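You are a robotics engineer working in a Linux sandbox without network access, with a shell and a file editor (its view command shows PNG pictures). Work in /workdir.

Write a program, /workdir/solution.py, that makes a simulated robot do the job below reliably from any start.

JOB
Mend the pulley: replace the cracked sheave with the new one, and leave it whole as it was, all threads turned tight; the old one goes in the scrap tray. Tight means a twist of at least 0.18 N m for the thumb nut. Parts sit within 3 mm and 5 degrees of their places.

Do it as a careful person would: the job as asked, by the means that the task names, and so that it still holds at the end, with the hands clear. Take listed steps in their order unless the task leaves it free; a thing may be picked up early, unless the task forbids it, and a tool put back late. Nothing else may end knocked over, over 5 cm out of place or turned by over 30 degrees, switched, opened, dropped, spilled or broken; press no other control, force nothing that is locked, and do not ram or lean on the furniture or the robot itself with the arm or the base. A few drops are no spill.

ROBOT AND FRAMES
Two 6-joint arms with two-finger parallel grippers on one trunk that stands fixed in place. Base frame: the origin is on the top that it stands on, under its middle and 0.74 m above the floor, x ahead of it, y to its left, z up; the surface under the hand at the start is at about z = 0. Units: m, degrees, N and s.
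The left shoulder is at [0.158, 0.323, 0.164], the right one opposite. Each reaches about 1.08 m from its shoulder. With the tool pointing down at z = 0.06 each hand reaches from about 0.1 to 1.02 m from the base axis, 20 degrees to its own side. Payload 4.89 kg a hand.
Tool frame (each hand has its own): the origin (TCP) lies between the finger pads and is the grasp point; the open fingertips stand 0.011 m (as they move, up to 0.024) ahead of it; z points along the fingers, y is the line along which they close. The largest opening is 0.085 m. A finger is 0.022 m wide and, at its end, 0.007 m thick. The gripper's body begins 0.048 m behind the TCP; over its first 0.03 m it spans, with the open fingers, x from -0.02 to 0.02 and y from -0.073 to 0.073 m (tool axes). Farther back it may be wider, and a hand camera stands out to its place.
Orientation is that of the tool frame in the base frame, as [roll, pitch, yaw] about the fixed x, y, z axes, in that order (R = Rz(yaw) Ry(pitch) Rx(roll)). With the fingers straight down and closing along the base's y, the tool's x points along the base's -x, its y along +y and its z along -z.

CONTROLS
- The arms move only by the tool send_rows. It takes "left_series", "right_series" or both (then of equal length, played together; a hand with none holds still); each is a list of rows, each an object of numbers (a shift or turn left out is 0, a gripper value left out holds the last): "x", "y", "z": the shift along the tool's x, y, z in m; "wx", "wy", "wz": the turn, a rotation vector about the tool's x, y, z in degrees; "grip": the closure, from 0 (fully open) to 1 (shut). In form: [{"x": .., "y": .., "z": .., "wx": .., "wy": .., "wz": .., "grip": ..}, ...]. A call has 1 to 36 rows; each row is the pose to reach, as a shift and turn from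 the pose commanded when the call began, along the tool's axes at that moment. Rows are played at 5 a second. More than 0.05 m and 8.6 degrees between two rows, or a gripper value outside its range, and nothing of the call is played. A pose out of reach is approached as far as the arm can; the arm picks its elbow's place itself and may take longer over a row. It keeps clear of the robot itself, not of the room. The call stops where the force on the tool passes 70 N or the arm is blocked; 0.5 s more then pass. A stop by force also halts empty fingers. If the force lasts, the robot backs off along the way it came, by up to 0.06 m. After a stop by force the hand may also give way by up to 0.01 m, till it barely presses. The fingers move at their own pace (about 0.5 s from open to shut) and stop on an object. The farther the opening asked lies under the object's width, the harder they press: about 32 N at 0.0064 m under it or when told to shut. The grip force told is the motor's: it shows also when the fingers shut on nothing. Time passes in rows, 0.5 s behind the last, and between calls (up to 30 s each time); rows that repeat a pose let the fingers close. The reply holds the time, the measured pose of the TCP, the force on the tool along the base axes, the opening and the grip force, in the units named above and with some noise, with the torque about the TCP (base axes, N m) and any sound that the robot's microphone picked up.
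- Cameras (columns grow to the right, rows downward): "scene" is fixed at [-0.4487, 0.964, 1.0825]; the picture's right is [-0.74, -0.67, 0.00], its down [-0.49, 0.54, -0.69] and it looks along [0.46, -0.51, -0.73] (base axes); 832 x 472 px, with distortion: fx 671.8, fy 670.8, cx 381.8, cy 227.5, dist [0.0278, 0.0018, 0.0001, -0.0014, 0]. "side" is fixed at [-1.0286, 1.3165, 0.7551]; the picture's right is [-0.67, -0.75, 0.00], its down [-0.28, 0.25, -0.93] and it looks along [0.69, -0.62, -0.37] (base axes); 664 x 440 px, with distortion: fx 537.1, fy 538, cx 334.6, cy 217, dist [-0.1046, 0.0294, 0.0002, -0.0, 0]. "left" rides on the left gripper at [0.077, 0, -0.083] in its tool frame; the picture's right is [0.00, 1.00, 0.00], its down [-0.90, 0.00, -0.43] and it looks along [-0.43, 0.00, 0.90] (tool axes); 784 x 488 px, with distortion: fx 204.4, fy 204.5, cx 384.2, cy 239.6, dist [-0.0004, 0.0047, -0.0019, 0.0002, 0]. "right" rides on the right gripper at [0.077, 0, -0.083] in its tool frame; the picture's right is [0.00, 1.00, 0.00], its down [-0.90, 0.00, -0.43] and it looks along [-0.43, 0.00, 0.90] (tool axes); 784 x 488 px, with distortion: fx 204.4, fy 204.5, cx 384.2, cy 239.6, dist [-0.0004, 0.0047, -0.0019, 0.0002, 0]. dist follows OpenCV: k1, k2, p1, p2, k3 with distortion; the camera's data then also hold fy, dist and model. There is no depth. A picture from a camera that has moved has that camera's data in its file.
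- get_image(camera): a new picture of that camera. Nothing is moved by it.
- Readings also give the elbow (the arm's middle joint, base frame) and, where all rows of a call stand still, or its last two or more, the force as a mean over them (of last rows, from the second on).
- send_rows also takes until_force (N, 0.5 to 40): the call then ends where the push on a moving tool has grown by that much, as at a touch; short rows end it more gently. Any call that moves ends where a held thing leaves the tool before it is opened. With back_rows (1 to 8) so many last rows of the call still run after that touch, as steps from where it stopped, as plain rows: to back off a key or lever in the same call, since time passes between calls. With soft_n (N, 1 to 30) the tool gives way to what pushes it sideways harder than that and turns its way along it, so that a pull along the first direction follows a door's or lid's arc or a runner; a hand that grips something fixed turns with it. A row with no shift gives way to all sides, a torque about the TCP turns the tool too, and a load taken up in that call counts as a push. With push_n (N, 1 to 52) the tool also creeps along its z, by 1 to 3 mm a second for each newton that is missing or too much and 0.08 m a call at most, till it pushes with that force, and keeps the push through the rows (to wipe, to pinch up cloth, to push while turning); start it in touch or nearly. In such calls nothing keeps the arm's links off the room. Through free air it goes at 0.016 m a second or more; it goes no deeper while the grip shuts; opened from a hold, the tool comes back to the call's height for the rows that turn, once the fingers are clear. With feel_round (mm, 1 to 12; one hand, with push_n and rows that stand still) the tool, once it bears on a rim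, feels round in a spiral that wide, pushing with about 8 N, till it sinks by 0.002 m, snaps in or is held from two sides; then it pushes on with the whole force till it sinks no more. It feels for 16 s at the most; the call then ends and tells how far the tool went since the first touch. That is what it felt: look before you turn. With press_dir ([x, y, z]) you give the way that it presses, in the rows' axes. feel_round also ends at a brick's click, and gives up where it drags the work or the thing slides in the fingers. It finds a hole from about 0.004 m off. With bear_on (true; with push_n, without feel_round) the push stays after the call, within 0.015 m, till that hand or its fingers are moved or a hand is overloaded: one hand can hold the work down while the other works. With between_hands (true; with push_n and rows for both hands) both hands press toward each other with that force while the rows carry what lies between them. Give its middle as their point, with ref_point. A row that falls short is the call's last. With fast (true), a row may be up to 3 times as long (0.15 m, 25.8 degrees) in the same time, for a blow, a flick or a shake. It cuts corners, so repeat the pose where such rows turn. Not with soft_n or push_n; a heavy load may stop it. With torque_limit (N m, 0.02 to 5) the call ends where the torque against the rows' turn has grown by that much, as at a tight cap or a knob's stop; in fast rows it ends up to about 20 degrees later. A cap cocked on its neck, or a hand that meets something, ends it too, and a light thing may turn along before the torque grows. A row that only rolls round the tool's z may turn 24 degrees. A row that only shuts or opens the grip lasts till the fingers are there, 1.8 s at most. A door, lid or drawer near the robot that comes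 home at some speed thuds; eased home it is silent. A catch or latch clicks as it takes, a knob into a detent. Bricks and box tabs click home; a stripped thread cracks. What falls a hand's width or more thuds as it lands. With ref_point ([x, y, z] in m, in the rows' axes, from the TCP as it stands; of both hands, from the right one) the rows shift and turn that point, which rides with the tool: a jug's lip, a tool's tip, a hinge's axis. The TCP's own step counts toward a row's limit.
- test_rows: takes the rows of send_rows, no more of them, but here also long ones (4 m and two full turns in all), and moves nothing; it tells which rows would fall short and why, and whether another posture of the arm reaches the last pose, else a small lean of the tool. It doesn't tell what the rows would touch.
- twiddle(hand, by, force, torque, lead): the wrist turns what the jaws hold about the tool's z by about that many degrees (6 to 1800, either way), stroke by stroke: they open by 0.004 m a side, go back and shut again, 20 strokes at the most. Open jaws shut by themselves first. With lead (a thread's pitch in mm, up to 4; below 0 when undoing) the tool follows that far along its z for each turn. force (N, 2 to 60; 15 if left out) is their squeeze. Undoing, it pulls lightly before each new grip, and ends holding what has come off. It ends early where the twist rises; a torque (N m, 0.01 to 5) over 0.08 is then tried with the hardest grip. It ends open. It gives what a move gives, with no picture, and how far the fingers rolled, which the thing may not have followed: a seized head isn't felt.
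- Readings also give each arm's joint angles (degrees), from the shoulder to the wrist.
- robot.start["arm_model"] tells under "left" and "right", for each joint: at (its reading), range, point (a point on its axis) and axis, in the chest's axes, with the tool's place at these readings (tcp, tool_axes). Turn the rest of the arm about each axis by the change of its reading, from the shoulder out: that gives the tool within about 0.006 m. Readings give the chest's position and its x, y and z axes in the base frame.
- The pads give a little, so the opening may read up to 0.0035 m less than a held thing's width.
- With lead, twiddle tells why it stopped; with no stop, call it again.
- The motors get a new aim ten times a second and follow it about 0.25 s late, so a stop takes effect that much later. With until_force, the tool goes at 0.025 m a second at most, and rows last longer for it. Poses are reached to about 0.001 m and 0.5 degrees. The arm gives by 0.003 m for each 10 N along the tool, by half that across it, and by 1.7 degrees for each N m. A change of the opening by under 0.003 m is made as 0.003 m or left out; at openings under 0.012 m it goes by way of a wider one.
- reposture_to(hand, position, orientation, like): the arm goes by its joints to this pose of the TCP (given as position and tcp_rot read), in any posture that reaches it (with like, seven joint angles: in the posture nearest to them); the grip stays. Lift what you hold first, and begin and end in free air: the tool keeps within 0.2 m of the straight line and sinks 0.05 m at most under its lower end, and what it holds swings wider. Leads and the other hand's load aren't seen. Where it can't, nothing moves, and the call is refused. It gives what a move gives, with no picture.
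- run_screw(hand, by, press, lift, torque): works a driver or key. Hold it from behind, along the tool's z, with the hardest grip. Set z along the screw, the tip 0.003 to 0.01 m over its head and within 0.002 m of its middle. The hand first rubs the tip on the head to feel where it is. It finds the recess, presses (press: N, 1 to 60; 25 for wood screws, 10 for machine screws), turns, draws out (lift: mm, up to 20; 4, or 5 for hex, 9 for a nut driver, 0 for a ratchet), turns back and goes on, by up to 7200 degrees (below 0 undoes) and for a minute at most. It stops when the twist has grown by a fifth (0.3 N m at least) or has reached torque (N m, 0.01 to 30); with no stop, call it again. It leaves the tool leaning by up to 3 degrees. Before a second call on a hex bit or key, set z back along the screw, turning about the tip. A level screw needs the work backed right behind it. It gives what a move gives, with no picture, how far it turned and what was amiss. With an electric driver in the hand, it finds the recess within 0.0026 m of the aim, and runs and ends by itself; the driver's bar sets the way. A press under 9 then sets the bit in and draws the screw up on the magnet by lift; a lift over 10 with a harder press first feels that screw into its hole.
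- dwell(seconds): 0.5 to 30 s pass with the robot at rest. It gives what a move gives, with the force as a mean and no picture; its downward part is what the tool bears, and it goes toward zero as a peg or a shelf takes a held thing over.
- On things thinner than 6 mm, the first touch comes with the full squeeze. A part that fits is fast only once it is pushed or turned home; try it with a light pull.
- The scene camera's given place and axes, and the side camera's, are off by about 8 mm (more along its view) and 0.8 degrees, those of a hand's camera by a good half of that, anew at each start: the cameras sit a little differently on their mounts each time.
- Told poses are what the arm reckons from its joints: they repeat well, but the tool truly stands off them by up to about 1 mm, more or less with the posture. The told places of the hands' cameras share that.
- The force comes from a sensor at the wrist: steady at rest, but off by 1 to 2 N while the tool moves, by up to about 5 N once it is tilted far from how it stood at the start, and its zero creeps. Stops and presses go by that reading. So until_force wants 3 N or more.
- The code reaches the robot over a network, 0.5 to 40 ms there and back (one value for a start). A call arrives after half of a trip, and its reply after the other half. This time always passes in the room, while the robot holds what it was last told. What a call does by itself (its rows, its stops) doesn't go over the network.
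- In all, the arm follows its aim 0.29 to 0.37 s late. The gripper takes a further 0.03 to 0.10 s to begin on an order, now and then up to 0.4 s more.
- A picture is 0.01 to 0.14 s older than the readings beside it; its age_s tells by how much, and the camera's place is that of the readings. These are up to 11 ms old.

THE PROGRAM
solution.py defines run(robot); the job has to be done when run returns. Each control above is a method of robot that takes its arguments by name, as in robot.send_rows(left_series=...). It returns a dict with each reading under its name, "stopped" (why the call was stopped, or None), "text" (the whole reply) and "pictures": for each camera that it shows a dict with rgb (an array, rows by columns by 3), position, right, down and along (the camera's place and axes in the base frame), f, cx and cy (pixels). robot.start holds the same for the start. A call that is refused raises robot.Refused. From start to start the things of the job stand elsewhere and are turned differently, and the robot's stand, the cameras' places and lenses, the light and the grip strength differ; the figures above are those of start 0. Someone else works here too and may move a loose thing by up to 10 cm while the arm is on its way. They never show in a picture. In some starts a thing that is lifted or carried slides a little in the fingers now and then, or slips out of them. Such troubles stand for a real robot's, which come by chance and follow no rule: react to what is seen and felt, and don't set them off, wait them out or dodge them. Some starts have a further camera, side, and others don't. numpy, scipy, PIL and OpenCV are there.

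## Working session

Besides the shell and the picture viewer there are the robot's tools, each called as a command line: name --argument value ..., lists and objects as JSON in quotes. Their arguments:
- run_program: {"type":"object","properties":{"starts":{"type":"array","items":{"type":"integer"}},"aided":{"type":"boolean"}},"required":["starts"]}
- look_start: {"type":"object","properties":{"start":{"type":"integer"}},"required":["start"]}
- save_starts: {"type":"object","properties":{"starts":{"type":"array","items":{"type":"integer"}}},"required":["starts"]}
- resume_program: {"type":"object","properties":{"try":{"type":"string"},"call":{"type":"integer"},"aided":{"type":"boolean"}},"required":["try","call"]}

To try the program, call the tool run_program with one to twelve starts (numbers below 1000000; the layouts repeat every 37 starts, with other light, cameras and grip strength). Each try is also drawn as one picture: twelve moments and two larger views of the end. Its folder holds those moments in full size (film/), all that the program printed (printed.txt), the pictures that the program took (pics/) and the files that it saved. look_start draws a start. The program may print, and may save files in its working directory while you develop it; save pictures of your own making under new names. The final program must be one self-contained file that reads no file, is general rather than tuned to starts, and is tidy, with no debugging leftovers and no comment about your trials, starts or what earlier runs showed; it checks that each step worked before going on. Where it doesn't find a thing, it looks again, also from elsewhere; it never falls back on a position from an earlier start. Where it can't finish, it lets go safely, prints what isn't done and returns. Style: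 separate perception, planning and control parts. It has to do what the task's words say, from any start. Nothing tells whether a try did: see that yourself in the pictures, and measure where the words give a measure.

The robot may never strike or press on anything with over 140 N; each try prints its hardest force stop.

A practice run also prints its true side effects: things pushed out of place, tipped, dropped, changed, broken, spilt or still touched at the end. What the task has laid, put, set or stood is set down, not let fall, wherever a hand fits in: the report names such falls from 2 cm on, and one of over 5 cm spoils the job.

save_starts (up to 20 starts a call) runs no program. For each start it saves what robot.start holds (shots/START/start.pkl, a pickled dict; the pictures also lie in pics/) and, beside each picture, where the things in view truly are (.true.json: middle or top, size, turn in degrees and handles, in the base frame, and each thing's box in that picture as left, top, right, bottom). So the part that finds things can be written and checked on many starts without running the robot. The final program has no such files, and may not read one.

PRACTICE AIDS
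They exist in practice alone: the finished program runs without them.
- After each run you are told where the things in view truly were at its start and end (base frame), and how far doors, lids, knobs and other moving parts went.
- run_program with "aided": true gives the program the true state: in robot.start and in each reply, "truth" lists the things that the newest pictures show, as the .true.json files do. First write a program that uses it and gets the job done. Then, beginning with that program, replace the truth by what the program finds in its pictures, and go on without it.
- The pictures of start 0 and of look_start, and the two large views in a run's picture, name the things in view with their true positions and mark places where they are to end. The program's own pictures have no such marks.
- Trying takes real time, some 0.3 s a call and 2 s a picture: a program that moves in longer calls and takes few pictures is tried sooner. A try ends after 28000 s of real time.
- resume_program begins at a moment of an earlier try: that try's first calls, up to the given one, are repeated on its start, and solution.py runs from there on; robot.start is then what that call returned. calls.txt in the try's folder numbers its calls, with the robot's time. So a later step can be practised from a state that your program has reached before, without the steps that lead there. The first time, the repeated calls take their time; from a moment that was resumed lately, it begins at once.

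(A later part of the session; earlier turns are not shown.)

```bash
cd /workdir; cat src/c_plan.py
```

```text
# ======================================================================================
# Planning
# ======================================================================================

def beads(start, end, radius, count):
    """Balls along a line, each as x, y, z, radius."""
    points = np.linspace(*np.broadcast_arrays(start, end), count, axis=-2)
    return np.concatenate([points, np.full((*points.shape[:-1], 1), radius)], -1)


def gap_to_balls(balls, others):
    """For each row of balls its least gap to the others, which may differ from row to row."""
    a, b = balls[..., :3], np.swapaxes(others[..., :3], -1, -2)
    squares = (a * a).sum(-1, keepdims=True) + (b * b).sum(-2, keepdims=True) - 2 * a @ b
    return ((np.sqrt(np.maximum(squares, 0)) - others[..., None, :, 3]).min(-1) - balls[..., 3]).min(-1)


def gap_to_posts(balls, posts):
    """For each row of balls its least gap to upright cylinders (x, y, radius, top)."""
    aside = np.hypot(balls[..., :1] - posts[:, 0], balls[..., 1:2] - posts[:, 1]) - posts[:, 2]
    above = balls[..., 2:3] - posts[:, 3]
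    gaps = np.where((aside > 0) & (above > 0), np.hypot(aside, above), np.maximum(aside, above))
    return (gaps.min(-1) - balls[..., 3]).min(-1)


def gripper_balls(opening, load=None, grip=None):
    """The bulk of a gripper, its camera and what it holds, in the tool's frame."""
    tip = finger_tip(opening)
    balls = [(0, 0, -0.09, 0.042), (-0.035, 0, -0.1, 0.028), (0.08, 0, -0.09, 0.026), (0.05, 0, -0.11, 0.025)]
    for side in (-1, 1):
        balls += [(0, side * (0.035 + 0.2 * opening), -0.06, 0.022), (0, side * (opening / 2 + 0.012), tip - 0.045, 0.018)]
        balls += [(x, side * (opening / 2 + 0.004), tip - back, 0.006) for x in (-0.006, 0.006) for back in (0.006, 0.02)]
    if load is not None:
        rim, _ = outline(0, PLATE_HALF * load.is_plate, load.width / 2 - 0.004, 0.016)
        balls += [(*point, 0.004) for point in carry(grip, rim + 0.004 * UP)]
    return np.array(balls)


Posture = namedtuple("Posture", "tool joints sound trunk forearm wrist")


class Arm:
    """An arm's kinematics and bulk, with how it now stands and what it holds.

    A stance is the TCP's place, x and y of the tool's z axis, and the last joint's angle.
    `grip` is the pose of the held part in the tool's frame.
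    """

    UPPER, FORE, OFFSET, LINK, TOOL = 0.425, 0.392, 0.134, 0.1, 0.242
    LOWEST = np.array([-168, -90, 22, -60, 25, -170])
    HIGHEST = np.array([168, 107, 162, 267, 155, 170])

    def __init__(self, name, start):
        self.name, self.side = name, 1 if name == "right" else -1
        self.shoulder = np.add(start["chest position"], start["arm_model"][name]["point"][0])
        aside = (0.3, 0.2) if name == "right" else (-0.1, 0.41)
        self.rest = np.array([*(self.shoulder[:2] + aside), CRUISE, 0, 0, 0])
        self.stance = self.opening = self.load = self.grip = self.other = None

    def solve(self, stances):
        """The elbow-up posture for each stance."""
        stances = np.atleast_2d(stances)
        z = np.column_stack([stances[:, 3:5], -np.sqrt(1 - (stances[:, 3:5] ** 2).sum(1))])
        centre = stances[:, :3] - self.TOOL * z
        out = centre - self.shoulder
        radius = np.maximum(np.hypot(out[:, 0], out[:, 1]), self.OFFSET)
        heading = np.arctan2(out[:, 1], out[:, 0]) - self.side * np.arcsin(self.OFFSET / radius)
        ahead = np.column_stack([np.cos(heading), np.sin(heading), 0 * heading])
        lateral = self.side * np.cross(UP, ahead)
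        link = self.side * np.cross(z, lateral)
        link /= np.linalg.norm(link, axis=1, keepdims=True)
        knee = centre - self.LINK * link
        wrist = knee - self.OFFSET * lateral
        forth, rise = ((wrist - self.shoulder) * ahead).sum(1), wrist[:, 2] - self.shoulder[2]
        bend = np.arccos(np.clip((forth ** 2 + rise ** 2 - self.UPPER ** 2 - self.FORE ** 2)
                                 / (2 * self.UPPER * self.FORE), -1, 1))
        lean = np.arctan2(forth, rise) - np.arctan2(self.FORE * np.sin(bend), self.UPPER + self.FORE * np.cos(bend))
        elbow = self.shoulder + self.UPPER * (np.sin(lean)[:, None] * ahead + np.cos(lean)[:, None] * UP)
        nod = lean + bend + np.arctan2(link[:, 2], (link * ahead).sum(1))
        joints = np.degrees([self.side * heading, lean, bend, nod, np.arccos((z * lateral).sum(1))]).T
        joints = np.column_stack([wrap(joints[:, 0]), joints[:, 1:], stances[:, 5]])
        sound = (radius > self.OFFSET + 0.03) & np.all((joints >= self.LOWEST) & (joints <= self.HIGHEST), 1)

        roll = np.radians(self.side * stances[:, 5:])
        x = -np.cos(roll) * link - np.sin(roll) * np.cross(z, link)
        tool = np.tile(np.eye(4), (len(stances), 1, 1))
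        tool[:, :3] = np.stack([x, np.cross(z, x), z, stances[:, :3]], -1)
        trunk = np.hstack([beads(self.shoulder - 0.1 * UP + 0 * z, self.shoulder + 0.02 * UP, 0.066, 4),
                           beads(self.shoulder + 0.05 * lateral, self.shoulder + 0.155 * lateral, 0.063, 4),
                           beads(self.shoulder + 0.138 * lateral, elbow + 0.138 * lateral, 0.057, 11),
                           beads(elbow + 0.155 * lateral, elbow, 0.065, 4)])
        joints_of_wrist = np.hstack([beads(wrist - 0.015 * lateral, knee, 0.048, 4),
                                     beads(knee - 0.015 * link, centre, 0.048, 4),
                                     beads(centre - 0.015 * z, centre + 0.12 * z, 0.045, 5)])
        return Posture(tool, joints, sound, trunk, beads(elbow, wrist, 0.046, 11), joints_of_wrist)

    def stances(self, poses):
        poses = np.reshape(poses, (-1, 4, 4))
        stances = np.column_stack([poses[:, :3, 3], poses[:, :2, 2], np.zeros(len(poses))])
        unrolled = self.solve(stances).tool
        x, y = ((poses[:, :3, 0] * unrolled[:, :3, axis]).sum(1) for axis in (0, 1))
        stances[:, 5] = self.side * np.degrees(np.arctan2(y, x))
        return stances

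    def pose(self, stance):
        return self.solve(stance).tool[0]

    def gripper(self, opening=None):
        return gripper_balls(self.opening if opening is None else opening, self.load, self.grip)

    @staticmethod
    def placed(posture, balls):
        """Balls given in the tool's frame, in the base frame."""
        centres = balls[:, :3] @ np.swapaxes(posture.tool[:, :3, :3], 1, 2) + posture.tool[:, None, :3, 3]
        return np.concatenate([centres, np.broadcast_to(balls[:, 3:], (*centres.shape[:2], 1))], -1)

    def bulk(self, stance, gripper):
        posture = self.solve(stance)
        return np.hstack([posture.trunk, posture.forearm, posture.wrist, self.placed(posture, gripper)])[0]

    def efforts(self, stances):
        """How far it is to each stance; the base joint can't turn through its back."""
        swings = self.solve(stances).joints[:, 0] - self.solve(self.stance).joints[0, 0]
        return effort(stances, self.stance) + 0.002 * np.abs(swings)

    def steps(self, start, end, length, degrees):
        """Stances from start (left out) to end, so close that no step is longer or turns more."""
        shares = np.linspace(0, 1, 41)
        posture = self.solve(start + shares[:, None] * (end - start))
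        turns = Rotation.from_matrix(posture.tool[:, :3, :3])
        efforts = np.max([np.full(40, np.linalg.norm(end[:3] - start[:3]) / 40 / length),
                          np.degrees((turns[:-1].inv() * turns[1:]).magnitude()) / degrees,
                          np.abs(wrap(np.diff(posture.joints, axis=0))).max(1) / degrees], 0)
        total = np.append(0, np.cumsum(efforts + 1e-9))
        shares = np.interp(np.linspace(0, total[-1], int(total[-1]) + 2)[1:], total, shares)
        return start + shares[:, None] * (end - start)


def effort(a, b):
    """A measure of the way between stances, in metres."""
    change = np.subtract(a, b)
    return (np.linalg.norm(change[..., :3], axis=-1) + 0.15 * np.linalg.norm(change[..., 3:5], axis=-1)
            + 0.0003 * np.abs(change[..., 5]))


def grip_on(part, yaw, tilt=0.0, along=0.0):
    """The part's pose in the tool's frame when the pads hold it by its rim, just over its foot."""
    axes = pointing_down(yaw, tilt)
    lowest = (0.002 if part.shape == "nut" else 0.0015) + 0.011 * abs(axes[2, 0])
    middle = max(lowest + 0.002, min(part.height, PLATE_TOP))
    reach = finger_tip(part.width) + (middle - lowest) / axes[2, 2]
    return inverse(frame((along, 0, middle) - reach * axes[:, 2], axes))


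def wide_for(part):
    """The opening with which the fingers pass round a part."""
    return part.width + 0.018


CRUISE = LEAFLET_TOP + 0.075  # a TCP this high passes over all that stands on the table
OVER_PINS = MAT_TOP + STUD_TOP + 0.021  # what is this high passes over the pulley
ROOM, NEAR = 0.008, 0.003  # the gaps kept on the way and at work
SWEEP = 66  # how far a hand turns a nut in one stroke while the other hand holds the pulley

# The camera stand between the arms, as posts and as balls.
STAND_POSTS = np.array([(0, 0, 0.052, 0.047), (0.058, -0.013, 0.016, 0.112), (0.058, 0.013, 0.016, 0.112),
                        *((x, 0, 0.028, 0.112) for x in np.linspace(-0.1, 0.04, 6))])
STAND_BALLS = beads((0, 0, 0.11), (-0.17, 0, 0.82), 0.023, 30)


class Planner:
    """Chooses poses and ways that keep the arms off the room, the things and each other."""

    def __init__(self, bench, arms):
        self.bench, (self.left, self.right) = bench, arms
        self.left.other, self.right.other = self.right, self.left
        self.fixed_posts = np.vstack([STAND_POSTS, *((*arm.shoulder[:2], 0.077, 0.03) for arm in arms)])
        # Till the mat is found, the room is known to be free only as far as the arms first stood.
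        balls = np.vstack([arm.bulk(arm.stance, arm.gripper()) for arm in arms])
        self.first_span = (balls[:, 0] + balls[:, 3]).max() + 0.02, (balls[:, 1] - balls[:, 3]).min() - 0.05
        self.random = np.random.default_rng(0)

    # ---- Clearance -------------------------------------------------------------------

    def gap_to_leaflet(self, balls):
        x, y, z = np.moveaxis(carry(inverse(self.bench.leaflet), balls[..., :3]), -1, 0)
        face = (z * LEAFLET_LEAN - x * LEAFLET_TOP) / np.hypot(LEAFLET_LEAN, LEAFLET_TOP)
        sides = np.stack([face, z - LEAFLET_TOP, x - LEAFLET_DEPTH, np.abs(y) - LEAFLET_HALF])
        return (sides.max(0) - balls[..., 3]).min(1) - 0.01

    def clearance(self, arm, stances, gripper, without=(), beside=None):
        """The least gap at each stance; `beside` is the other arm's bulk, if not as it stands."""
        posture = arm.solve(stances)
        hand = arm.placed(posture, gripper)
        whole = np.hstack([posture.trunk[:, 4:], posture.forearm, posture.wrist, hand])
        if beside is None:
            beside = arm.other.bulk(arm.other.stance, arm.other.gripper())
        gaps = [gap_to_balls(whole, np.vstack([STAND_BALLS, beside])) - 0.005,
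                gap_to_balls(np.hstack([posture.wrist[:, 4:], hand]), posture.trunk) - 0.005,
                gap_to_balls(hand, posture.forearm),
                gap_to_posts(np.hstack([posture.wrist, hand]), np.vstack([self.fixed_posts, self.bench.posts(without)]))]
        if self.bench.mat is None:
            front, flank = self.first_span
            gaps.append((hand[..., 2] - hand[..., 3]).min(1) - LEAFLET_TOP - 0.02)
        else:
            front, flank = self.bench.mat[:2, 3] + (WALL_AHEAD, -WALL_RIGHT)
            gaps.append(self.gap_to_leaflet(whole))
        gaps += [front - (whole[..., 0] + whole[..., 3]).max(1), (whole[..., 1] - whole[..., 3]).min(1) - flank]
        return np.where(posture.sound, np.min(gaps, 0), -1.0)

    def at_rest(self, arm):
        return arm.bulk(arm.rest, gripper_balls(0.085))

    def workable(self, arm, poses, gripper, rise, without, beside=None):
        """Which tool poses the hand can come down to from `rise` above them."""
        stances = arm.stances(poses)
        good = np.arange(len(stances))
        for share, margin in ((0, NEAR), (1, ROOM), (0.33, NEAR), (0.67, NEAR)):
            if len(good):
                lifted = stances[good] + (0, 0, share * rise, 0, 0, 0)
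                good = good[self.clearance(arm, lifted, gripper, without, beside) > margin]
        return np.isin(np.arange(len(stances)), good)

    def easiest(self, arm, poses, gripper, rise, without, costs=0.0, beside=None):
        """The index of the workable tool pose that is soonest reached, or None."""
        order = np.argsort(costs + arm.efforts(arm.stances(poses)))
        for batch in np.array_split(order, len(order) // 48 + 1):
            good = batch[self.workable(arm, np.asarray(poses)[batch], gripper, rise, without, beside)]
            if len(good):
                return good[0]
        return None

    # ---- Ways ------------------------------------------------------------------------

    def stopovers(self, arm, start, goal):
        """Stances by way of which a detour may lead."""
        stances = []
        for end, far in ((start, goal), (goal, start)):
            for z in (far[2], end[2] + 0.03, end[2] + 0.07, end[2] + 0.14, CRUISE):
                if z > end[2]:
                    stances += [(*end[:2], z, *end[3:]), (*end[:2], z, 0, 0, end[5]), (*end[:2], z, 0, 0, far[5])]
            for share in (0.33, 0.67):
                between = end + share * (far - end)
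                stances += [(*between[:2], z, *between[3:]) for z in (end[2], end[2] + 0.03)]
        headings = arm.side * arm.solve([start, goal]).joints[:, 0]
        for _ in range(100):
            heading = self.random.uniform(headings.min() - 30, headings.max() + 30)
            place = arm.shoulder + turn("z", heading) @ (self.random.uniform(0.2, 0.55), arm.side * arm.OFFSET, 0)
            stances.append((*place[:2], self.random.uniform(0.06, 0.42), 0, 0, self.random.choice([start[5], goal[5]])))
        return np.array(stances)

    def route(self, arm, goal, gripper):
        """Stances that lead to the goal in clear straight legs."""
        nodes = np.vstack([arm.stance, goal, self.stopovers(arm, arm.stance, goal)])
        room = np.minimum(self.clearance(arm, nodes, gripper), ROOM)
        nodes, room = (a[(room >= ROOM) | (np.arange(len(a)) < 2)] for a in (nodes, room))

        def clear(a, b):
            """From or to a tight place a leg may be as tight, but no tighter."""
            least = max(min(room[a], room[b], ROOM) - 0.0015, -0.05)
            return (self.clearance(arm, np.linspace(nodes[a], nodes[b], 7)[1:-1], gripper).min() > least
                    and self.clearance(arm, arm.steps(nodes[a], nodes[b], 0.012, 5), gripper).min() > least)

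        came, queue = {}, [(0.0, 0.0, 0, -1)]
        while queue and room[1] > 0:
            _, cost, node, before = heapq.heappop(queue)
            if node in came or before >= 0 and not clear(before, node):
                continue
            came[node] = before
            if node == 1:
                way = [1]
                while came[way[0]]:
                    way.insert(0, came[way[0]])
                return nodes[way]
            for after in set(range(len(nodes))) - set(came):
                further = cost + effort(nodes[node], nodes[after]) + 0.02
                heapq.heappush(queue, (further + effort(nodes[after], goal), further, after, node))
        return None

    # ---- Looking ---------------------------------------------------------------------

    def viewpoints(self, arm, target, distance, tilts, without=()):
        """Stances from which the hand's camera sees the target from about that far."""
        ray = turn("y", -17) @ UP
        eye = CAMERA_MOUNT[:3, 3]
        sight = beads(eye + 0.03 * ray, eye + (distance - 0.045) * ray, 0.006, 9)
        axes = [pointing_down(yaw, tilt) for tilt in tilts for yaw in range(0, 360, 15)]
        stances = arm.stances([frame(target - spin @ (eye + distance * ray), spin) for spin in axes])
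        gripper = arm.gripper(None if arm.load else 0.085)
        return stances[(self.clearance(arm, stances, gripper) > ROOM)
                       & (self.clearance(arm, stances, np.vstack([gripper, sight]), without) > 0)]

    def viewpoint(self, arm, target, distance, without=()):
        for stretch, tilts in ((1, (0,)), (1, (-15, 15, -30, 30)), (1.35, (0, -15, 15, -30, 30)), (1.8, (0, -20, 20, 35))):
            stances = self.viewpoints(arm, target, stretch * distance, tilts, without)
            if len(stances):
                return stances[np.argmin(arm.efforts(stances))]
        return None

    def ring_of_views(self, arm, target, without):
        """Up to four viewpoints, rolled as far from each other as may be."""
        ring = np.zeros((0, 6))
        for distance, tilts in ((0.17, (0,)), (0.22, (0,)), (0.22, (0, -15, 15, -30, 30)), (0.3, (0, -20, 20, -35, 35))):
            stances = self.viewpoints(arm, target, distance, tilts, without)
            if len(stances) >= 4:
                rolls = np.linspace(max(stances[:, 5].min(), -135), min(stances[:, 5].max(), 135), 4)
                leans = np.linalg.norm(stances[:, 3:5], axis=1)
                ring = stances[[np.argmin(np.abs(stances[:, 5] - roll) + 50 * leans) for roll in rolls]]
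                if np.ptp(rolls) > 150:
                    break
        return ring if not len(ring) or abs(ring[0, 5] - arm.stance[5]) < abs(ring[-1, 5] - arm.stance[5]) else ring[::-1]

    # ---- Taking and putting ----------------------------------------------------------

    def rise_for(self, pose, in_pulley):
        """How far over its place a part is clear of what lies round it."""
        return OVER_PINS - pose[2, 3] if in_pulley else 0.045

    def seat_yaws(self, part):
        """The turns of the tool about a part in the pulley at which the fingers miss the studs."""
        offsets = (0,) if part.is_plate else range(0, 180, 15) if part.shape == "nut" else (0, -12, 12, -24, 24)
        return np.array([offset + half for offset in offsets for half in (0, 180)], float)

    def grip(self, arm, part, pose, in_pulley, upright=False, beside=None):
        """The easiest grip on a part that lies at this pose, or None."""
        if in_pulley:
            choices = [(yaw - yaw_of(inverse(self.bench.pulley) @ pose), 0) for yaw in self.seat_yaws(part)]
        else:
            yaws = (0, 180) if part.is_plate else range(0, 360, 15)
            choices = [(yaw, tilt) for yaw in yaws for tilt in ((0,) if upright else (0, -15, 15, -25, 25, -35, 35))]
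        grips = [grip_on(part, *choice) for choice in choices]
        costs = np.array([0.02 * abs(tilt) + 0.003 * abs(wrap(yaw, 180)) * in_pulley for yaw, tilt in choices])
        if upright and part.is_plate and not in_pulley:
            seat = self.bench.pulley @ part.seat
            fits = self.workable(arm, [seat @ inverse(g) for g in grips], gripper_balls(wide_for(part)),
                                 self.rise_for(seat, True), ["pulley"], beside)
            costs += 10.0 * ~fits
        best = self.easiest(arm, [pose @ inverse(g) for g in grips], gripper_balls(wide_for(part)),
                            self.rise_for(pose, in_pulley), ["pulley" if in_pulley else part], costs, beside)
        return None if best is None else grips[best]

    def turned_for(self, arm, pose, yaws, rise, without, opening, costs=0.0):
        """The pose for the held part, turned so that the tool has the easiest of these yaws."""
        held = yaw_of(arm.grip)
        poses = [pose @ flat(0, 0, 0, yaw + 180 - held) for yaw in yaws]
        best = self.easiest(arm, [p @ inverse(arm.grip) for p in poses], arm.gripper(opening), rise, without, costs)
        return None if best is None else poses[best]

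    def parking(self, arm):
        """A free place near the pulley for the held part, where the right hand can take it again."""
        bench, part = self.bench, arm.load
        spots = np.array(list(itertools.product(np.arange(0, 0.6, 0.012), np.arange(-0.42, 0.42, 0.012), [0.0])))
        posts = np.vstack([self.fixed_posts + (0, 0, 0.015, 0), bench.posts()])
        now = yaw_of(arm.pose(arm.stance) @ arm.grip)
        yaws = [now, 90 + 180 * round((now - 90) / 180), 180 * round(now / 180)] if part.is_plate else [now]
        places = []
        for yaw in yaws:
            discs = np.pad(spots, ((0, 0), (0, 1)))[:, None] + np.column_stack(
                [part.discs()[:, :3] @ turn("z", yaw).T, part.discs()[:, 3]])
            margins = bench.mat_margin(discs[..., :3])
            on_mat, off_mat = margins.min(1) > part.width / 2 + 0.006, margins.max(1) < -part.width / 2 - 0.012
            free = (on_mat | off_mat) & (gap_to_posts(discs, posts) > 0.028) & (self.gap_to_leaflet(discs) > 0.015)
            costs = np.hypot(*(spots[:, :2] - bench.pulley[:2, 3]).T) + 0.03 * off_mat + 0.0003 * abs(yaw - now)
            places += [(cost, x, y, MAT_TOP * on, yaw) for cost, (x, y, _), on in zip(costs[free], spots[free], on_mat[free])]
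        for _, *place in sorted(places)[:400]:
            poses = [flat(*place) @ flat(0, 0, 0, yaw) for yaw in ((0,) if part.is_plate else range(0, 360, 30))]
            best = self.easiest(arm, [p @ inverse(arm.grip) for p in poses], arm.gripper(wide_for(part)), 0.045, ())
            if best is not None and self.grip(self.right, part, poses[best], False, True, self.at_rest(self.left)) is not None:
                return poses[best]
        return None

    def tray_place(self, arm, opening):
        """Where the held sheave can be set in the tray, if need be leaning a little from the arm."""
        tray, poses, costs = at_height(self.bench.tray, TRAY_FLOOR), [], []
        outward = np.cross(UP, tray[:3, 3] - arm.shoulder)
        for x, y, yaw, lean in itertools.product((0, -0.014, 0.014), (0, -0.012, 0.012), (90, 270), (0, 6, 11)):
            level = tray @ flat(x, y, SHEAVE_RADIUS * np.sin(np.radians(lean)), yaw + 180 - yaw_of(arm.grip))
            spin = Rotation.from_rotvec(np.radians(lean) * outward / np.linalg.norm(outward)).as_matrix()
            poses.append(frame(level[:3, 3], spin @ level[:3, :3]))
            costs.append(10 * np.hypot(x, y) + 0.05 * lean)
        best = self.easiest(arm, [p @ inverse(arm.grip) for p in poses], arm.gripper(opening), 0.045, ["tray"], np.array(costs))
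        return None if best is None else poses[best]

    def side_view(self, arm, over):
        """A tool pose beside `over` from which both the held part and the pulley are seen."""
        poses = [over @ frame((x, y, z)) for z in (0, -0.03) for x, y in ((-0.04, -0.08), (-0.04, 0.08), (-0.11, 0))]
        costs = np.array([0, 0, 0.2, 0.3, 0.3, 0.5])
        best = self.easiest(arm, poses, arm.gripper(), 0.0, (), costs)
        return over if best is None else poses[best]

    # ---- Turning the nuts ------------------------------------------------------------

    def roll_range(self, nut_pose, beside=None):
        """The widest stretch of the right arm's last joint that is free over a nut."""
        arm, nut, rolls = self.right, self.bench.nuts[0], np.arange(-160, 161, 10)
        stances = np.tile(arm.stances(nut_pose @ inverse(grip_on(nut, 0))), (len(rolls), 1))
        stances[:, 5] = rolls
        free = self.workable(arm, arm.solve(stances).tool, gripper_balls(wide_for(nut)),
                             self.rise_for(nut_pose, True), ["pulley"], beside)
        runs = [[roll for roll, _ in run] for ok, run in itertools.groupby(zip(rolls, free), lambda pair: pair[1]) if ok]
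        widest = max(runs, key=len, default=[0])
        return widest[0], widest[-1]

    def two_hands(self, pulley):
        """For each arm a nut and a grip on it, leaning apart, with room for a stroke; or None."""
        nuts = sorted(self.bench.nuts, key=lambda nut: -(pulley @ nut.seat)[1, 3])
        gripper, nobody = gripper_balls(wide_for(nuts[0])), np.array([[0, 0, 9.0, 0]])
        options = []
        for arm, nut in zip((self.left, self.right), nuts):
            seat, inward, found = pulley @ nut.seat, 180 * (nut.seat[0, 3] > 0), []
            for aside, tilt in itertools.product((0, -20, 20, -40, 40, -60, 60), (14, 20, 8, 26, 3)):
                grip = grip_on(nut, inward + aside, tilt)
                stroke = [seat @ flat(0, 0, 0, a) @ inverse(grip) for a in np.linspace(-SWEEP / 2, SWEEP / 2, 5)]
                if self.workable(arm, stroke, gripper, 0.035, ["pulley"], nobody).all():
                    found.append((abs(aside) + 2 * abs(tilt - 15), nut, grip, stroke))
            options.append(found)
        for pair in sorted(itertools.product(*options), key=lambda pair: pair[0][0] + pair[1][0])[:80]:
            holders = [arm.bulk(arm.stances(option[3][2]), gripper) for arm, option in zip((self.left, self.right), pair)]
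            if all(self.workable(arm, option[3], gripper, 0.035, ["pulley"], holder).all()
                   for arm, option, holder in zip((self.left, self.right), pair, holders[::-1])):
                return [option[1:3] for option in pair]
        return None

    # ---- Room to work on the pulley --------------------------------------------------

    def suits(self, pulley):
        """Whether every step of the job can be done with the pulley at this pose."""
        beside, plate = self.at_rest(self.left), self.bench.layers[1]
        poses = [pulley @ flat(0, 0, PLATE_TOP, yaw) @ inverse(grip_on(plate, 0)) for yaw in (0, 180)]
        return (self.workable(self.right, poses, gripper_balls(wide_for(plate)), OVER_PINS - PLATE_TOP, ["pulley"], beside).any()
                and all(np.ptp(self.roll_range(pulley @ nut.seat, beside)) >= 150 for nut in self.bench.nuts)
                and self.two_hands(pulley) is not None)

    def pulley_grip(self, plate, *poses):
        """A grip on the top plate that the right hand can keep with the pulley at all these poses."""
        grips = [grip_on(plate, yaw, tilt, along) for along in (0, -0.02, 0.02, -0.035, 0.035)
                 for tilt in (0, -15, 15) for yaw in (0, 180)]
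        good = np.all([self.workable(self.right, [pose @ plate.seat @ inverse(grip) for grip in grips],
                                     gripper_balls(wide_for(plate)), self.rise_for(pose @ plate.seat, True), ["pulley"])
                       for pose in poses], 0)
        return grips[np.argmax(good)] if good.any() else None

    def work_place(self, plate):
        """The nearest pose on the mat that suits the job and that the pulley can be slid to."""
        bench, line = self.bench, np.arange(-0.15, 0.151, 0.015)
        posts = np.vstack([self.fixed_posts, bench.posts(["pulley"])])
        spine = [(x, 0, 0) for x in np.linspace(-EYE_X + 0.01, EYE_X - 0.01, 7)]

        def gap(pose):
            return gap_to_posts(np.column_stack([carry(pose, spine), np.full(7, PLATE_RADIUS)]), posts)

        def moved(x, y, yaw):
            return shifted(swung(bench.pulley, bench.pulley[:2, 3], yaw), (x, y, 0))

        moves = sorted(itertools.product(line, line, (0, -15, 15, -30, 30, -45, 45)),
                       key=lambda move: np.hypot(*move[:2]) + 0.001 * abs(move[2]))
        tried = 0
        for move in moves:
            pose = moved(*move)
            way = [moved(*np.multiply(move, share)) for share in (0.25, 0.5, 0.75)]
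            if (bench.mat_margin(carry(pose, spine[1:-1])).min() < PLATE_RADIUS or gap(pose) < 0.02
                    or min(map(gap, way)) < min(gap(bench.pulley), 0.01) - 0.001):
                continue
            if self.suits(pose) and self.pulley_grip(plate, bench.pulley, *way, pose) is not None:
                return pose
            if (tried := tried + 1) > 300:
                break
        return None
```

```bash
cd /workdir; cat src/b_vision.py
```

```text
# ======================================================================================
# Perception
# ======================================================================================

CAMERA_MOUNT = frame((0.077, 0.0, -0.0824),
                     np.array([[0.0, -0.9026, -0.4305], [1.0, 0.0, 0.0], [0.0, -0.4305, 0.9026]]))

# The mix of red, green and blue that is greater in the first stuff than in the second.
WARM, BRIGHT, YELLOW = (1.0, 0.0, -1.0), (0.4, 0.4, 0.4), (-1.3, 1.9, -0.6)
CONTRAST = {
    ("wood", "ground"): WARM, ("wood", "steel"): WARM, ("wood", "hole"): (1.0, 0.3, -0.3),
    ("wood", "olive"): (1.0, 0.0, 0.0),
    ("brass", "ground"): WARM, ("brass", "steel"): WARM, ("brass", "white"): WARM,
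    ("brass", "hole"): (0.7, 0.6, -0.3), ("brass", "olive"): (0.6, 0.6, 0.0),
    ("brass", "wood"): YELLOW,
    ("white", "ground"): BRIGHT, ("white", "wood"): (0.0, 0.2, 1.0), ("white", "olive"): BRIGHT,
    ("olive", "ground"): (1.0, 0.5, -1.5),
    ("brass", "knurl"): (0.0, 1.0, -0.3), ("white", "groove"): BRIGHT,
}
STUFFS = ["ground", "hole", "wood", "brass", "steel", "white", "olive", "knurl", "groove", "mirror"]
FLANKS = {"brass": "knurl", "white": "groove", "olive": "groove"}
MIXES = np.zeros((len(STUFFS), len(STUFFS), 3))
for (_more, _less), _mix in CONTRAST.items():
    MIXES[STUFFS.index(_more), STUFFS.index(_less)] = _mix
    MIXES[STUFFS.index(_less), STUFFS.index(_more)] = np.negative(_mix)


def finger_tip(opening):
    """How far the fingertips stand ahead of the TCP at this opening."""
    swing = 0.0375 - (0.085 - opening) / 2
    return 0.0105 + np.sqrt(0.0571 ** 2 - swing ** 2) - 0.043


def box_corners(*spans):
    return np.array(list(itertools.product(*spans)))


def balance_white(rgb):
    """The picture with its colour cast taken out, judged by its greyest parts."""
    image = np.asarray(rgb, np.float32)
    pixels = cv2.resize(image, None, fx=0.125, fy=0.125, interpolation=cv2.INTER_AREA).reshape(-1, 3)
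    pixels = pixels[(pixels.min(1) > 35) & (pixels.max(1) < 245)]
    if len(pixels) < 50:
        return image
    hue = np.log(pixels / pixels[:, 1:2])
    cast = np.array([0.06, 0.0, -0.1])
    for width in (0.15, 0.08, 0.05, 0.04):
        weight = np.exp(-0.5 * ((hue - cast) ** 2).sum(1) / width ** 2) + 1e-9
        cast = weight @ hue / weight.sum()
    return image * np.exp(-cast).astype(np.float32)


class View:
    """A picture and where it was taken from. For a hand's camera that is tool and mount."""

    def __init__(self, picture, tool=None, mount=None, opening=None):
        self.image = balance_white(picture["rgb"])
        self.focal = np.array([picture["f"], picture.get("fy", picture["f"])])
        self.centre = np.array([picture["cx"], picture["cy"]])
        self.dist = list(picture.get("dist", [0.0] * 5))
        axes = np.array([picture[name] for name in ("right", "down", "along")]).T
        self.told = frame(picture["position"], axes)
        self.tool, self.mount = tool, mount
        self.clear = np.ones(self.image.shape[:2], np.uint8)
        if tool is not None:
            self.mask_gripper(opening)

    @property
    def pose(self):
        return self.told if self.tool is None else self.tool @ self.mount.pose

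    def project(self, points):
        """Pixels of base-frame points; those outside the lens's field land far off."""
        local = carry(inverse(self.pose), points)
        x, y = np.moveaxis(local[..., :2] / np.maximum(local[..., 2:], 1e-3), -1, 0)
        r2 = x * x + y * y
        k1, k2, p1, p2, k3 = self.dist
        gain = 1 + r2 * (k1 + r2 * (k2 + r2 * k3))
        bent = np.stack([x * gain + 2 * p1 * x * y + p2 * (r2 + 2 * x * x),
                         y * gain + 2 * p2 * x * y + p1 * (r2 + 2 * y * y)], -1)
        field = 1.3 * ((self.centre / self.focal) ** 2).sum()
        return np.where((r2 < field)[..., None], bent * self.focal + self.centre, -1e4)

    def mask_gripper(self, opening):
        tip, inner = finger_tip(opening), opening / 2
        blocks = [box_corners((-0.022, 0.022), (-0.04, 0.04), (-0.066, -0.054))]
        for side in (-1, 1):
            pad = box_corners((-0.0125, 0.0125), (side * (inner - 0.0005), side * (inner + 0.009)),
                              (tip - 0.04, tip + 0.001))
            knuckle = box_corners((-0.016, 0.016), (side * inner, side * (inner + 0.024)),
                                  (tip - 0.05, tip - 0.03))
            root = box_corners((-0.021, 0.021), (side * 0.005, side * 0.075), (-0.066, -0.056))
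            blocks += [np.vstack([pad, knuckle]), np.vstack([knuckle, root])]
        for block in blocks:
            local = carry(inverse(self.mount.pose), block)
            pixels = local[:, :2] / np.maximum(local[:, 2:], 0.005) * self.focal + self.centre
            cv2.fillConvexPoly(self.clear, cv2.convexHull(np.int32(np.round(pixels))), 0)
        self.clear = cv2.erode(self.clear, np.ones((5, 5), np.uint8))

    def sample(self, pixels, image=None):
        return cv2.remap(self.image if image is None else image, np.float32(pixels), None,
                         cv2.INTER_LINEAR, borderMode=cv2.BORDER_CONSTANT)

    def shows(self, pixels):
        return self.sample(pixels, self.clear * np.uint8(255)) == 255


# ---- Fitting bodies to the edges in pictures -----------------------------------------

def outline(x, half, radius, step):
    """Points round a stadium in its plane, and the outward normals there."""
    angles = (np.arange(n := max(16, 2 * int(np.pi * radius / step))) + 0.5) * 2 * np.pi / n + np.pi / 2
    normals = np.stack([np.cos(angles), np.sin(angles), 0 * angles], 1)
    points = radius * normals + np.outer(x + half * np.sign(normals[:, 0]), (1, 0, 0))
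    if half:
        along = np.linspace(x - half, x + half, int(2 * half / step))
        for side in (-1, 1):
            points = np.vstack([points, np.outer(along, (1, 0, 0)) + (0, side * radius, 0)])
            normals = np.vstack([normals, np.tile((0, side, 0), (len(along), 1))])
    return points, normals


def entry_depth(solid, eye, rays):
    """How far along each ray the solid begins, in its own frame; inf where it is missed."""
    rays = np.where(np.abs(rays) < 1e-9, 1e-9, rays)

    def slab(axis, low, high):
        a, b = (low - eye[axis]) / rays[:, axis], (high - eye[axis]) / rays[:, axis]
        return np.minimum(a, b), np.maximum(a, b)

    spans = []
    for x in {solid.x - solid.half, solid.x + solid.half}:
        start = eye[:2] - (x, 0)
        a, b = (rays[:, :2] ** 2).sum(1), rays[:, :2] @ start
        square = b * b - a * (start @ start - solid.radius ** 2)
        root = np.sqrt(np.maximum(square, 0))
        spans.append((np.where(square > 0, (-b - root) / a, np.inf), (-b + root) / a))
    if solid.half:
        (x0, x1), (y0, y1) = slab(0, solid.x - solid.half, solid.x + solid.half), slab(1, -solid.radius, solid.radius)
        spans.append((np.maximum(x0, y0), np.minimum(x1, y1)))
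    z0, z1 = slab(2, solid.bottom, solid.top)
    depths = [np.where(np.maximum(a, z0) < np.minimum(b, z1), np.maximum(a, z0), np.inf) for a, b in spans]
    return np.min(depths, 0)


def first_hit(bodies, eye, targets):
    """The stuff that is seen toward each target, and its depth (1 is at the target)."""
    depth, stuff = np.full(len(targets), np.inf), np.zeros(len(targets), int)
    for body in bodies:
        back = inverse(body.pose)
        own_eye = carry(back, eye)
        rays = carry(back, targets) - own_eye
        for solid in body.solids:
            entry = entry_depth(solid, own_eye, rays)
            hit = (entry < depth) & (entry > 0)
            depth[hit], stuff[hit] = entry[hit], STUFFS.index(solid.stuff)
            spot = own_eye + rays * np.where(hit, entry, 0)[:, None]
            on_top = hit & (spot[:, 2] > solid.top - 1e-5)
            if solid.stuff in FLANKS:
                stuff[hit & ~on_top] = STUFFS.index(FLANKS[solid.stuff])
            for x, radius, inside in solid.marks:
                stuff[on_top & (np.hypot(spot[:, 0] - x, spot[:, 1]) < radius)] = STUFFS.index(inside)
    return stuff, depth


def contour(body, eye, step):
    """Points of a body's silhouettes and marks in its frame, with tangents and normals."""
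    eye = carry(inverse(body.pose), eye)
    pieces = []
    for solid in body.solids:
        points, normals = outline(solid.x, solid.half, solid.radius, step)
        facing = ((eye - points) * normals).sum(1) > 0
        pieces.append((points + solid.top * UP, np.cross(UP, normals), normals))
        pieces.append((points[facing] + solid.bottom * UP, np.cross(UP, normals[facing]), normals[facing]))
        for x, radius, _ in solid.marks:
            points, normals = outline(x, 0, radius, step)
            pieces.append((points + solid.top * UP, np.cross(UP, normals), normals))
        toward = eye[:2] - (solid.x, 0)
        if not solid.half and np.hypot(*toward) > 3 * solid.radius:
            heights = np.arange(solid.bottom + step, solid.top - step / 2, step)
            for side in (-1, 1):
                angle = np.arctan2(*toward[::-1]) + side * np.arccos(solid.radius / np.hypot(*toward))
                normal = np.array([np.cos(angle), np.sin(angle), 0])
                points = (solid.x, 0, 0) + solid.radius * normal + np.outer(heights, UP)
                pieces.append((points, np.tile(UP, (len(points), 1)), np.tile(normal, (len(points), 1))))
    return [np.vstack(column) for column in zip(*pieces)]


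Edges = namedtuple("Edges", "view body points normals pixels weights")


def match_edges(view, body, scene, reach):
    """Find the body's visible edges in the picture, up to `reach` pixels from where they are due."""
    eye, pose = view.pose[:3, 3], body.pose
    pixel_size = np.linalg.norm(eye - pose[:3, 3]) / view.focal[0]
    own, tangents, outward = contour(body, eye, 2.0 * pixel_size)
    points, tangents, outward = carry(pose, own), tangents @ pose[:3, :3].T, outward @ pose[:3, :3].T
    sight = points - eye
    across = np.cross(sight, tangents)
    across *= (np.sign((across * outward).sum(1)) / (np.linalg.norm(across, axis=1) + 1e-12))[:, None]
    across *= np.linalg.norm(sight, axis=1)[:, None] / view.focal[0]
    probes = np.vstack([points + k * across for k in (-1.2, -0.2, 0.2, 1.2)])
    stuff, depth = (a.reshape(4, -1) for a in first_hit(scene, eye, probes))
    mixes = MIXES[stuff[1], stuff[2]]
    due = view.project(points)
    along = view.project(points + 1e-4 * tangents) - due
    along /= np.linalg.norm(along, axis=1)[:, None] + 1e-12
    normals = along[:, ::-1] * (1, -1)
    normals *= np.sign((normals * (view.project(points + across) - due)).sum(1))[:, None]
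    keep = ((stuff[0] == stuff[1]) & (stuff[2] == stuff[3]) & mixes.any(1)
            & (depth[1:3].min(0) > 0.985) & (depth[1] < 1.05))
    keep &= view.shows(due[:, None] + normals[:, None] * np.array([[-2.0], [2.0]])).all(1)
    own, due, along, normals, mixes = (a[keep] for a in (own, due, along, normals, mixes))
    if not len(own):
        return Edges(view, body, own, normals, due, np.zeros(0))

    steps = np.arange(-reach - 1.5, reach + 1.6, 0.5)
    line = due[:, None] + normals[:, None] * steps[:, None]
    colours = sum(view.sample(line + k * along[:, None]) for k in (-0.8, 0, 0.8)) / 3
    profile = cv2.GaussianBlur(np.einsum("nkc,nc->nk", colours, mixes), (5, 1), 1.0, sigmaY=0.01)
    fall = (profile[:, :-4] - profile[:, 4:]) / 2
    steps = steps[2:-2]
    peak = (fall[:, 1:-1] >= fall[:, :-2]) & (fall[:, 1:-1] > fall[:, 2:])
    best = np.argmax(peak * fall[:, 1:-1] * np.exp(-0.5 * (steps[1:-1] / reach) ** 2), 1) + 1
    rows = np.arange(len(own))
    before, here, after = (fall[rows, best + k] for k in (-1, 0, 1))
    found = steps[best] + np.clip(0.25 * (before - after) / np.minimum(before - 2 * here + after, -1e-6), -0.5, 0.5)
    weights = peak[rows, best - 1] * np.clip((here - 2.5) / 8, 0, 1)
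    return Edges(view, body, own, normals, due + normals * found[:, None], weights)


def misfit(edges):
    """How far each edge lies outside its model, in pixels."""
    due = edges.view.project(carry(edges.body.pose, edges.points))
    return ((edges.pixels - due) * edges.normals).sum(1)


def refine(matches, free, spread):
    """One robust Gauss-Newton step on the offsets of the free bodies."""
    column = {body: slice(6 * i, 6 * i + 6) for i, body in enumerate(free)}
    prior = np.concatenate([body.play for body in free]) ** -2
    hessian, gradient = np.diag(prior), -prior * np.concatenate([body.offset for body in free])
    for edges in matches:
        view, points = edges.view, carry(edges.body.pose, edges.points)
        due, errors = view.project(points), misfit(edges)
        slope = np.stack([((view.project(points + 1e-5 * axis) - due) * edges.normals).sum(1) / 1e-5
                          for axis in np.eye(3)], 1)
        jacobian = np.zeros((len(points), len(prior)))
        for body, sign in [(b, 1) for b in edges.body.chain()] + [(view.mount, -1)]:
            if body in column:
                pose = view.pose if body is view.mount else body.pose
                moment = np.cross(points - pose[:3, 3], slope)
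                jacobian[:, column[body]] = sign * np.hstack([slope @ pose[:3, :3], moment @ pose[:3, :3]])
        weights = edges.weights / (1 + (errors / spread) ** 2) ** 2
        hessian += jacobian.T @ (jacobian * weights[:, None])
        gradient += jacobian.T @ (weights * errors)
    step = np.linalg.solve(hessian, gradient)
    for body, where in column.items():
        body.offset = body.offset + step[where]


def fit(views, scene, free, reaches=(5, 3, 2, 1.5)):
    """Move the free bodies till the scene's edges lie on those of the pictures.

    Leaves in each body how many edge points were in sight and the share of them found.
    """
    moving = [body for body in scene if any(link in free for link in body.chain())]
    for reach in reaches:
        matches = [match_edges(view, body, scene, reach) for view in views for body in moving]
        for spread in (reach, reach / 2, reach / 2):
            refine(matches, free, spread)
    for body in moving:
        found = np.concatenate([(np.abs(misfit(e)) < 0.9) & (e.weights > 0.1) for e in matches if e.body is body])
        body.seen, body.support = len(found), found.sum() / max(len(found), 1)
    return matches


# ---- Seeking things anywhere in a picture --------------------------------------------

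# A shade of the picture is greater at the inner points than at the outer ones.
Probe = namedtuple("Probe", "shade inner outer")
Sighting = namedtuple("Sighting", "score x y yaw")


def shades(view):
    """Four measures of each pixel, scaled so that a clear edge is a step of one or more."""
    red, green, blue = np.moveaxis(cv2.GaussianBlur(view.image, (0, 0), 0.7), 2, 0)
    total, light = red + green + blue + 40, np.log(green + blue + 20) / 0.22
    return {"warm": np.clip(np.minimum(red - blue, 3.5 * (green - blue)) / total, 0, 0.3) / 0.13,
            "red": np.clip((red + blue - 2 * green) / total, 0, 0.4) / 0.2,
            "light": light, "dark": -light}


def rings(shade, inner, outer, z, half=0.0):
    """A probe between two stadium outlines (circles, if half is 0) at a height."""
    points, normals = outline(0, half, 0.02, 0.009)
    core = points - 0.02 * normals + z * UP
    return Probe(shade, core + inner * normals, core + outer * normals)


def border(shade, corners, gap, sides=range(4)):
    """A probe across the sides of a flat four-sided figure."""
    corners = np.array(corners, float)
    inner, outer = [], []
    for i in sides:
        a, b, c = (corners[(i + k) % 4] for k in range(3))
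        inward = gap * (c - b) / np.linalg.norm(c - b)
        points = np.linspace(a, b, 14)[1:-1]
        inner.append(points + inward)
        outer.append(points - inward)
    return Probe(shade, np.vstack(inner), np.vstack(outer))


def oblong(half, z):
    return [(sx * half[0], sy * half[1], z) for sx, sy in ((-1, -1), (-1, 1), (1, 1), (1, -1))]


def probes_for(shape, z):
    """The probes for a part whose underside is at height z."""
    top = z + SHAPES[shape][0].top
    if shape in PLATES:
        probe = rings("warm", PLATE_RADIUS - 0.004, PLATE_RADIUS + 0.004, top, PLATE_HALF)
        off_sheave = np.abs(probe.inner[:, 0]) > 0.015
        return [Probe("warm", probe.inner[off_sheave], probe.outer[off_sheave])]
    if shape == "nut":
        return [rings("warm", 0.009, 0.018, top), rings("warm", 0.009, 0.022, top), rings("light", 0.008, 0, top)]
    if shape == "sheave":
        return [rings("warm", 0.008, 0.015, top), rings("warm", 0.008, 0.021, top),
                rings("light", 0.021, 0.031, top), rings("light", 0.016, 0.002, top)]
    return [rings("light", 0.008, 0.015, top), rings("warm", 0.008, 0.02, top), rings("warm", 0.021, 0.032, top)]


MAT_PROBES = [border("dark", oblong(MAT_HALF, MAT_TOP), 0.006)]
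TRAY_PROBES = [border("red", oblong(TRAY_HALF, TRAY_TOP), 0.005)]
LEAFLET_FACE = [(LEAFLET_LEAN, -LEAFLET_HALF, LEAFLET_TOP), (0, -LEAFLET_HALF, 0),
                (0, LEAFLET_HALF, 0), (LEAFLET_LEAN, LEAFLET_HALF, LEAFLET_TOP)]
LEAFLET_PROBES = [border("light", LEAFLET_FACE, 0.006, [1]), border("light", LEAFLET_FACE, 0.006, [0, 2])]


def seek(views, probes, centre, span, yaws=(0,), cell=0.002, count=4):
    """The places within `span` of `centre` where the probes answer best, best first."""
    reach = int(max(np.hypot(*p.outer[:, :2].T).max() for p in probes) / cell) + 8
    size = 2 * int(span / cell) + 1
    line = (np.arange(size + 2 * reach) - reach - size // 2) * cell
    plane = np.stack(np.meshgrid(centre[0] + line, centre[1] + line, [0.0], indexing="ij"), -1)[:, :, 0]
    scores = np.zeros((len(yaws), size, size), np.float32)
    for view in views:
        images, levels = shades(view), {}

        def window(shade, point):
            key = (shade, round(point[2], 3))
            if key not in levels:
                pixels = view.project(plane + key[1] * UP)
                levels[key] = np.where(view.shows(pixels), view.sample(pixels, images[shade]), np.nan)
            i, j = np.round(point[:2] / cell).astype(int) + reach
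            return levels[key][i:i + size, j:j + size]

        for k, yaw in enumerate(yaws):
            spin = turn("z", yaw).T
            for probe in probes:
                for inner, outer in zip(probe.inner @ spin, probe.outer @ spin):
                    step = window(probe.shade, inner) - window(probe.shade, outer)
                    step = np.where(step == step, np.clip(step, -1, 1), 0)
                    scores[k] += step / (len(views) * len(probes) * len(probe.inner))
    # A saturated answer is a plateau; smoothing puts the peak in its middle.
    scores = np.array([cv2.GaussianBlur(score, (0, 0), 0.8) for score in scores])
    best, which, found = scores.max(0), scores.argmax(0), []
    for _ in range(count):
        i, j = np.unravel_index(best.argmax(), best.shape)
        found.append(Sighting(float(best[i, j]), *plane[i + reach, j + reach, :2], yaws[which[i, j]]))
        cv2.circle(best, (int(j), int(i)), int(0.02 / cell), -1, -1)
    return found


# ---- Reading the things' poses from pictures -----------------------------------------

FIXED = (1e-6,) * 6
ON_PINS = (0.0006, 0.0006, 0.0002, 0.05, 0.05, 0.6)
ON_THREAD = (0.0002, 0.0002, 0.0005, 0.05, 0.05, 0.05)
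ON_TABLE = (0.02, 0.02, 0.001, 0.2, 0.2, 10)
ANY_HEIGHT = (0.02, 0.02, 0.006, 0.5, 0.5, 10)


class Perception:
    """Finds the things in views, and notes on the bench where they are."""

    def __init__(self, bench):
        self.bench = bench

    def stack(self, pose, play=ON_TABLE):
        """The pulley as it now is: its shell, and a body for each part in it."""
        shell = Body("shell", pose, play)
        bodies = {"shell": shell}
        for part in self.bench.at("pulley"):
            seat = shifted(part.seat, part.raised * UP)
            bodies[part] = Body(part.shape, seat, ON_THREAD if part.shape == "nut" else ON_PINS, shell)
        return bodies

    def backdrop(self, without=None):
        """Bodies for what may hide a thing or lie behind it."""
        bodies = [Body(part.shape, part.pose, FIXED) for part in self.bench.at("loose") if part is not without]
        if self.bench.pulley is not None and without != "pulley":
            bodies += self.stack(self.bench.pulley).values()
        return bodies

    def taken(self, sighting, without):
        """Whether something else is known to lie at that place."""
        others = [part.pose for part in self.bench.at("loose", "tray") if part is not without]
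        if without != "pulley" and self.bench.pulley is not None:
            others += [self.bench.pulley @ part.seat for part in self.bench.at("pulley")] + [self.bench.pulley]
        return any(apart(pose, flat(sighting.x, sighting.y, 0)) < 0.015 for pose in others)

    def room(self, views):
        """Find the mat and the leaflet."""
        mat = seek(views, MAT_PROBES, (0.25, 0.1), 0.24, np.arange(-12, 13, 2), 0.004, 1)[0]
        if mat.score < 0.3:
            return False
        leaflet = seek(views, LEAFLET_PROBES, (mat.x + 0.3, mat.y), 0.25, np.arange(-20, 21, 2), 0.005, 1)[0]
        if leaflet.score < 0.2:
            return False
        self.bench.mat = flat(mat.x, mat.y, 0, mat.yaw)
        self.bench.leaflet = flat(leaflet.x, leaflet.y, 0, leaflet.yaw)
        return True

    def tray(self, view, centre, span):
        tray = seek([view], TRAY_PROBES, centre, span, np.arange(0, 180, 5), 0.003, 1)[0]
        if tray.score > 0.45:
            self.bench.tray = flat(tray.x, tray.y, 0, tray.yaw)
        return tray.score > 0.45

    def pulley(self, view, centre, span, play=ON_TABLE, also=()):
        """Find the pulley; gives its bodies and their edges, or None. `also` is fitted with it."""
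        bench = self.bench
        level = bench.plate_levels()[-1]
        known = 90.0 if bench.pulley is None else yaw_of(bench.pulley)
        guesses = [] if bench.pulley is None else [Sighting(1.0, *bench.pulley[:2, 3], known)]
        sightings = seek([view], probes_for("shell", MAT_TOP + level), centre, span, known + np.arange(-90, 90, 5))
        for sighting in [s for s in sightings if s.score > 0.3 and not self.taken(s, "pulley")] + guesses:
            foot = bench.ground((sighting.x, sighting.y))
            bodies = self.stack(flat(sighting.x, sighting.y, foot, sighting.yaw), play)
            free = [*bodies.values(), *also]
            edges = fit([view], free + self.backdrop("pulley"), free, (7, 4, 2.5, 1.5))
            top = max((b for b in bodies.values() if b.shape in PLATES), key=lambda b: b.pose[2, 3])
            if top.support > 0.6 and top.seen > 25 and abs(bodies["shell"].offset[2]) < 0.003 + play[2]:
                self.note_pulley(bodies)
                return bodies, edges
        return None

    def note_pulley(self, bodies):
        pose = bodies["shell"].pose
        self.bench.pulley = flat(*pose[:3, 3], yaw_of(pose))
        for part in self.bench.at("pulley"):
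            part.pose = flat(*bodies[part].pose[:3, 3], yaw_of(bodies[part].pose))

    def sightings(self, view, part, centre, span):
        """Likely places of a part that lies on the table."""
        known = 90.0 if part.pose is None else yaw_of(part.pose)
        yaws = known + np.arange(-90, 90, 5) if part.is_plate else (known,)
        found = seek([view], probes_for(part.shape, MAT_TOP), centre, span, yaws, count=6)
        return [s for s in found if s.score > 0.35 and not self.taken(s, part)]

    def part(self, view, part, centre, span, play=ON_TABLE):
        """Find a part on the table or in the tray; gives its body and edges, or None."""
        for sighting in self.sightings(view, part, centre, span):
            foot = TRAY_FLOOR if part.place == "tray" else self.bench.ground((sighting.x, sighting.y))
            body = Body(part.shape, flat(sighting.x, sighting.y, foot, sighting.yaw), play)
            edges = fit([view], [body] + self.backdrop(part), [body], (6, 4, 2.5, 1.5))
            if body.support > 0.55 and body.seen > 15 and abs(body.offset[2]) < 0.004 + play[2]:
                part.pose = flat(*body.pose[:3, 3], yaw_of(body.pose))
                return {part: body}, edges
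        return None

    def in_hand(self, view, part, grip):
        """A body for the held part, which may have slid or swung between the pads."""
        slide = 0.001 if part.shape == "nut" else 0.003
        body = Body(part.shape, grip, (0.003, 0.0004, slide, 0.3, 4, 0.5), Body("tool", view.tool, FIXED))
        fit([view], [body] + self.backdrop(), [body], (6, 4, 2.5, 1.5))
        return body

    def calibrate(self, findings):
        """Fit a hand camera's mount to several views of one thing; False if they disagree.

        Each finding is a view with the bodies and edges that were found in it.
        """
        views, bodies = [view for view, _, _ in findings], findings[0][1]
        same = {body: bodies[key] for _, own, _ in findings for key, body in own.items()}
        edges = [e._replace(body=same[e.body]) for _, _, own in findings for e in own]
        mount = views[0].mount
        before, free = mount.offset, [*bodies.values(), mount]
        for body in bodies.values():
            body.play[2] = min(body.play[2], 0.0007)
        for spread in (50, 50, 10, 4, 2):
            refine(edges, free, spread)
        edges = fit(views, list(bodies.values()), free, (2.5, 1.5))
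        shares = [np.mean(np.concatenate([np.abs(misfit(e)) < 0.9 for e in edges if e.view is view])) for view in views]
        agreed = min(shares) > 0.6 and np.all(np.abs(mount.offset) < 3.5 * mount.play)
        if not agreed:
            mount.offset = before
        return agreed
```

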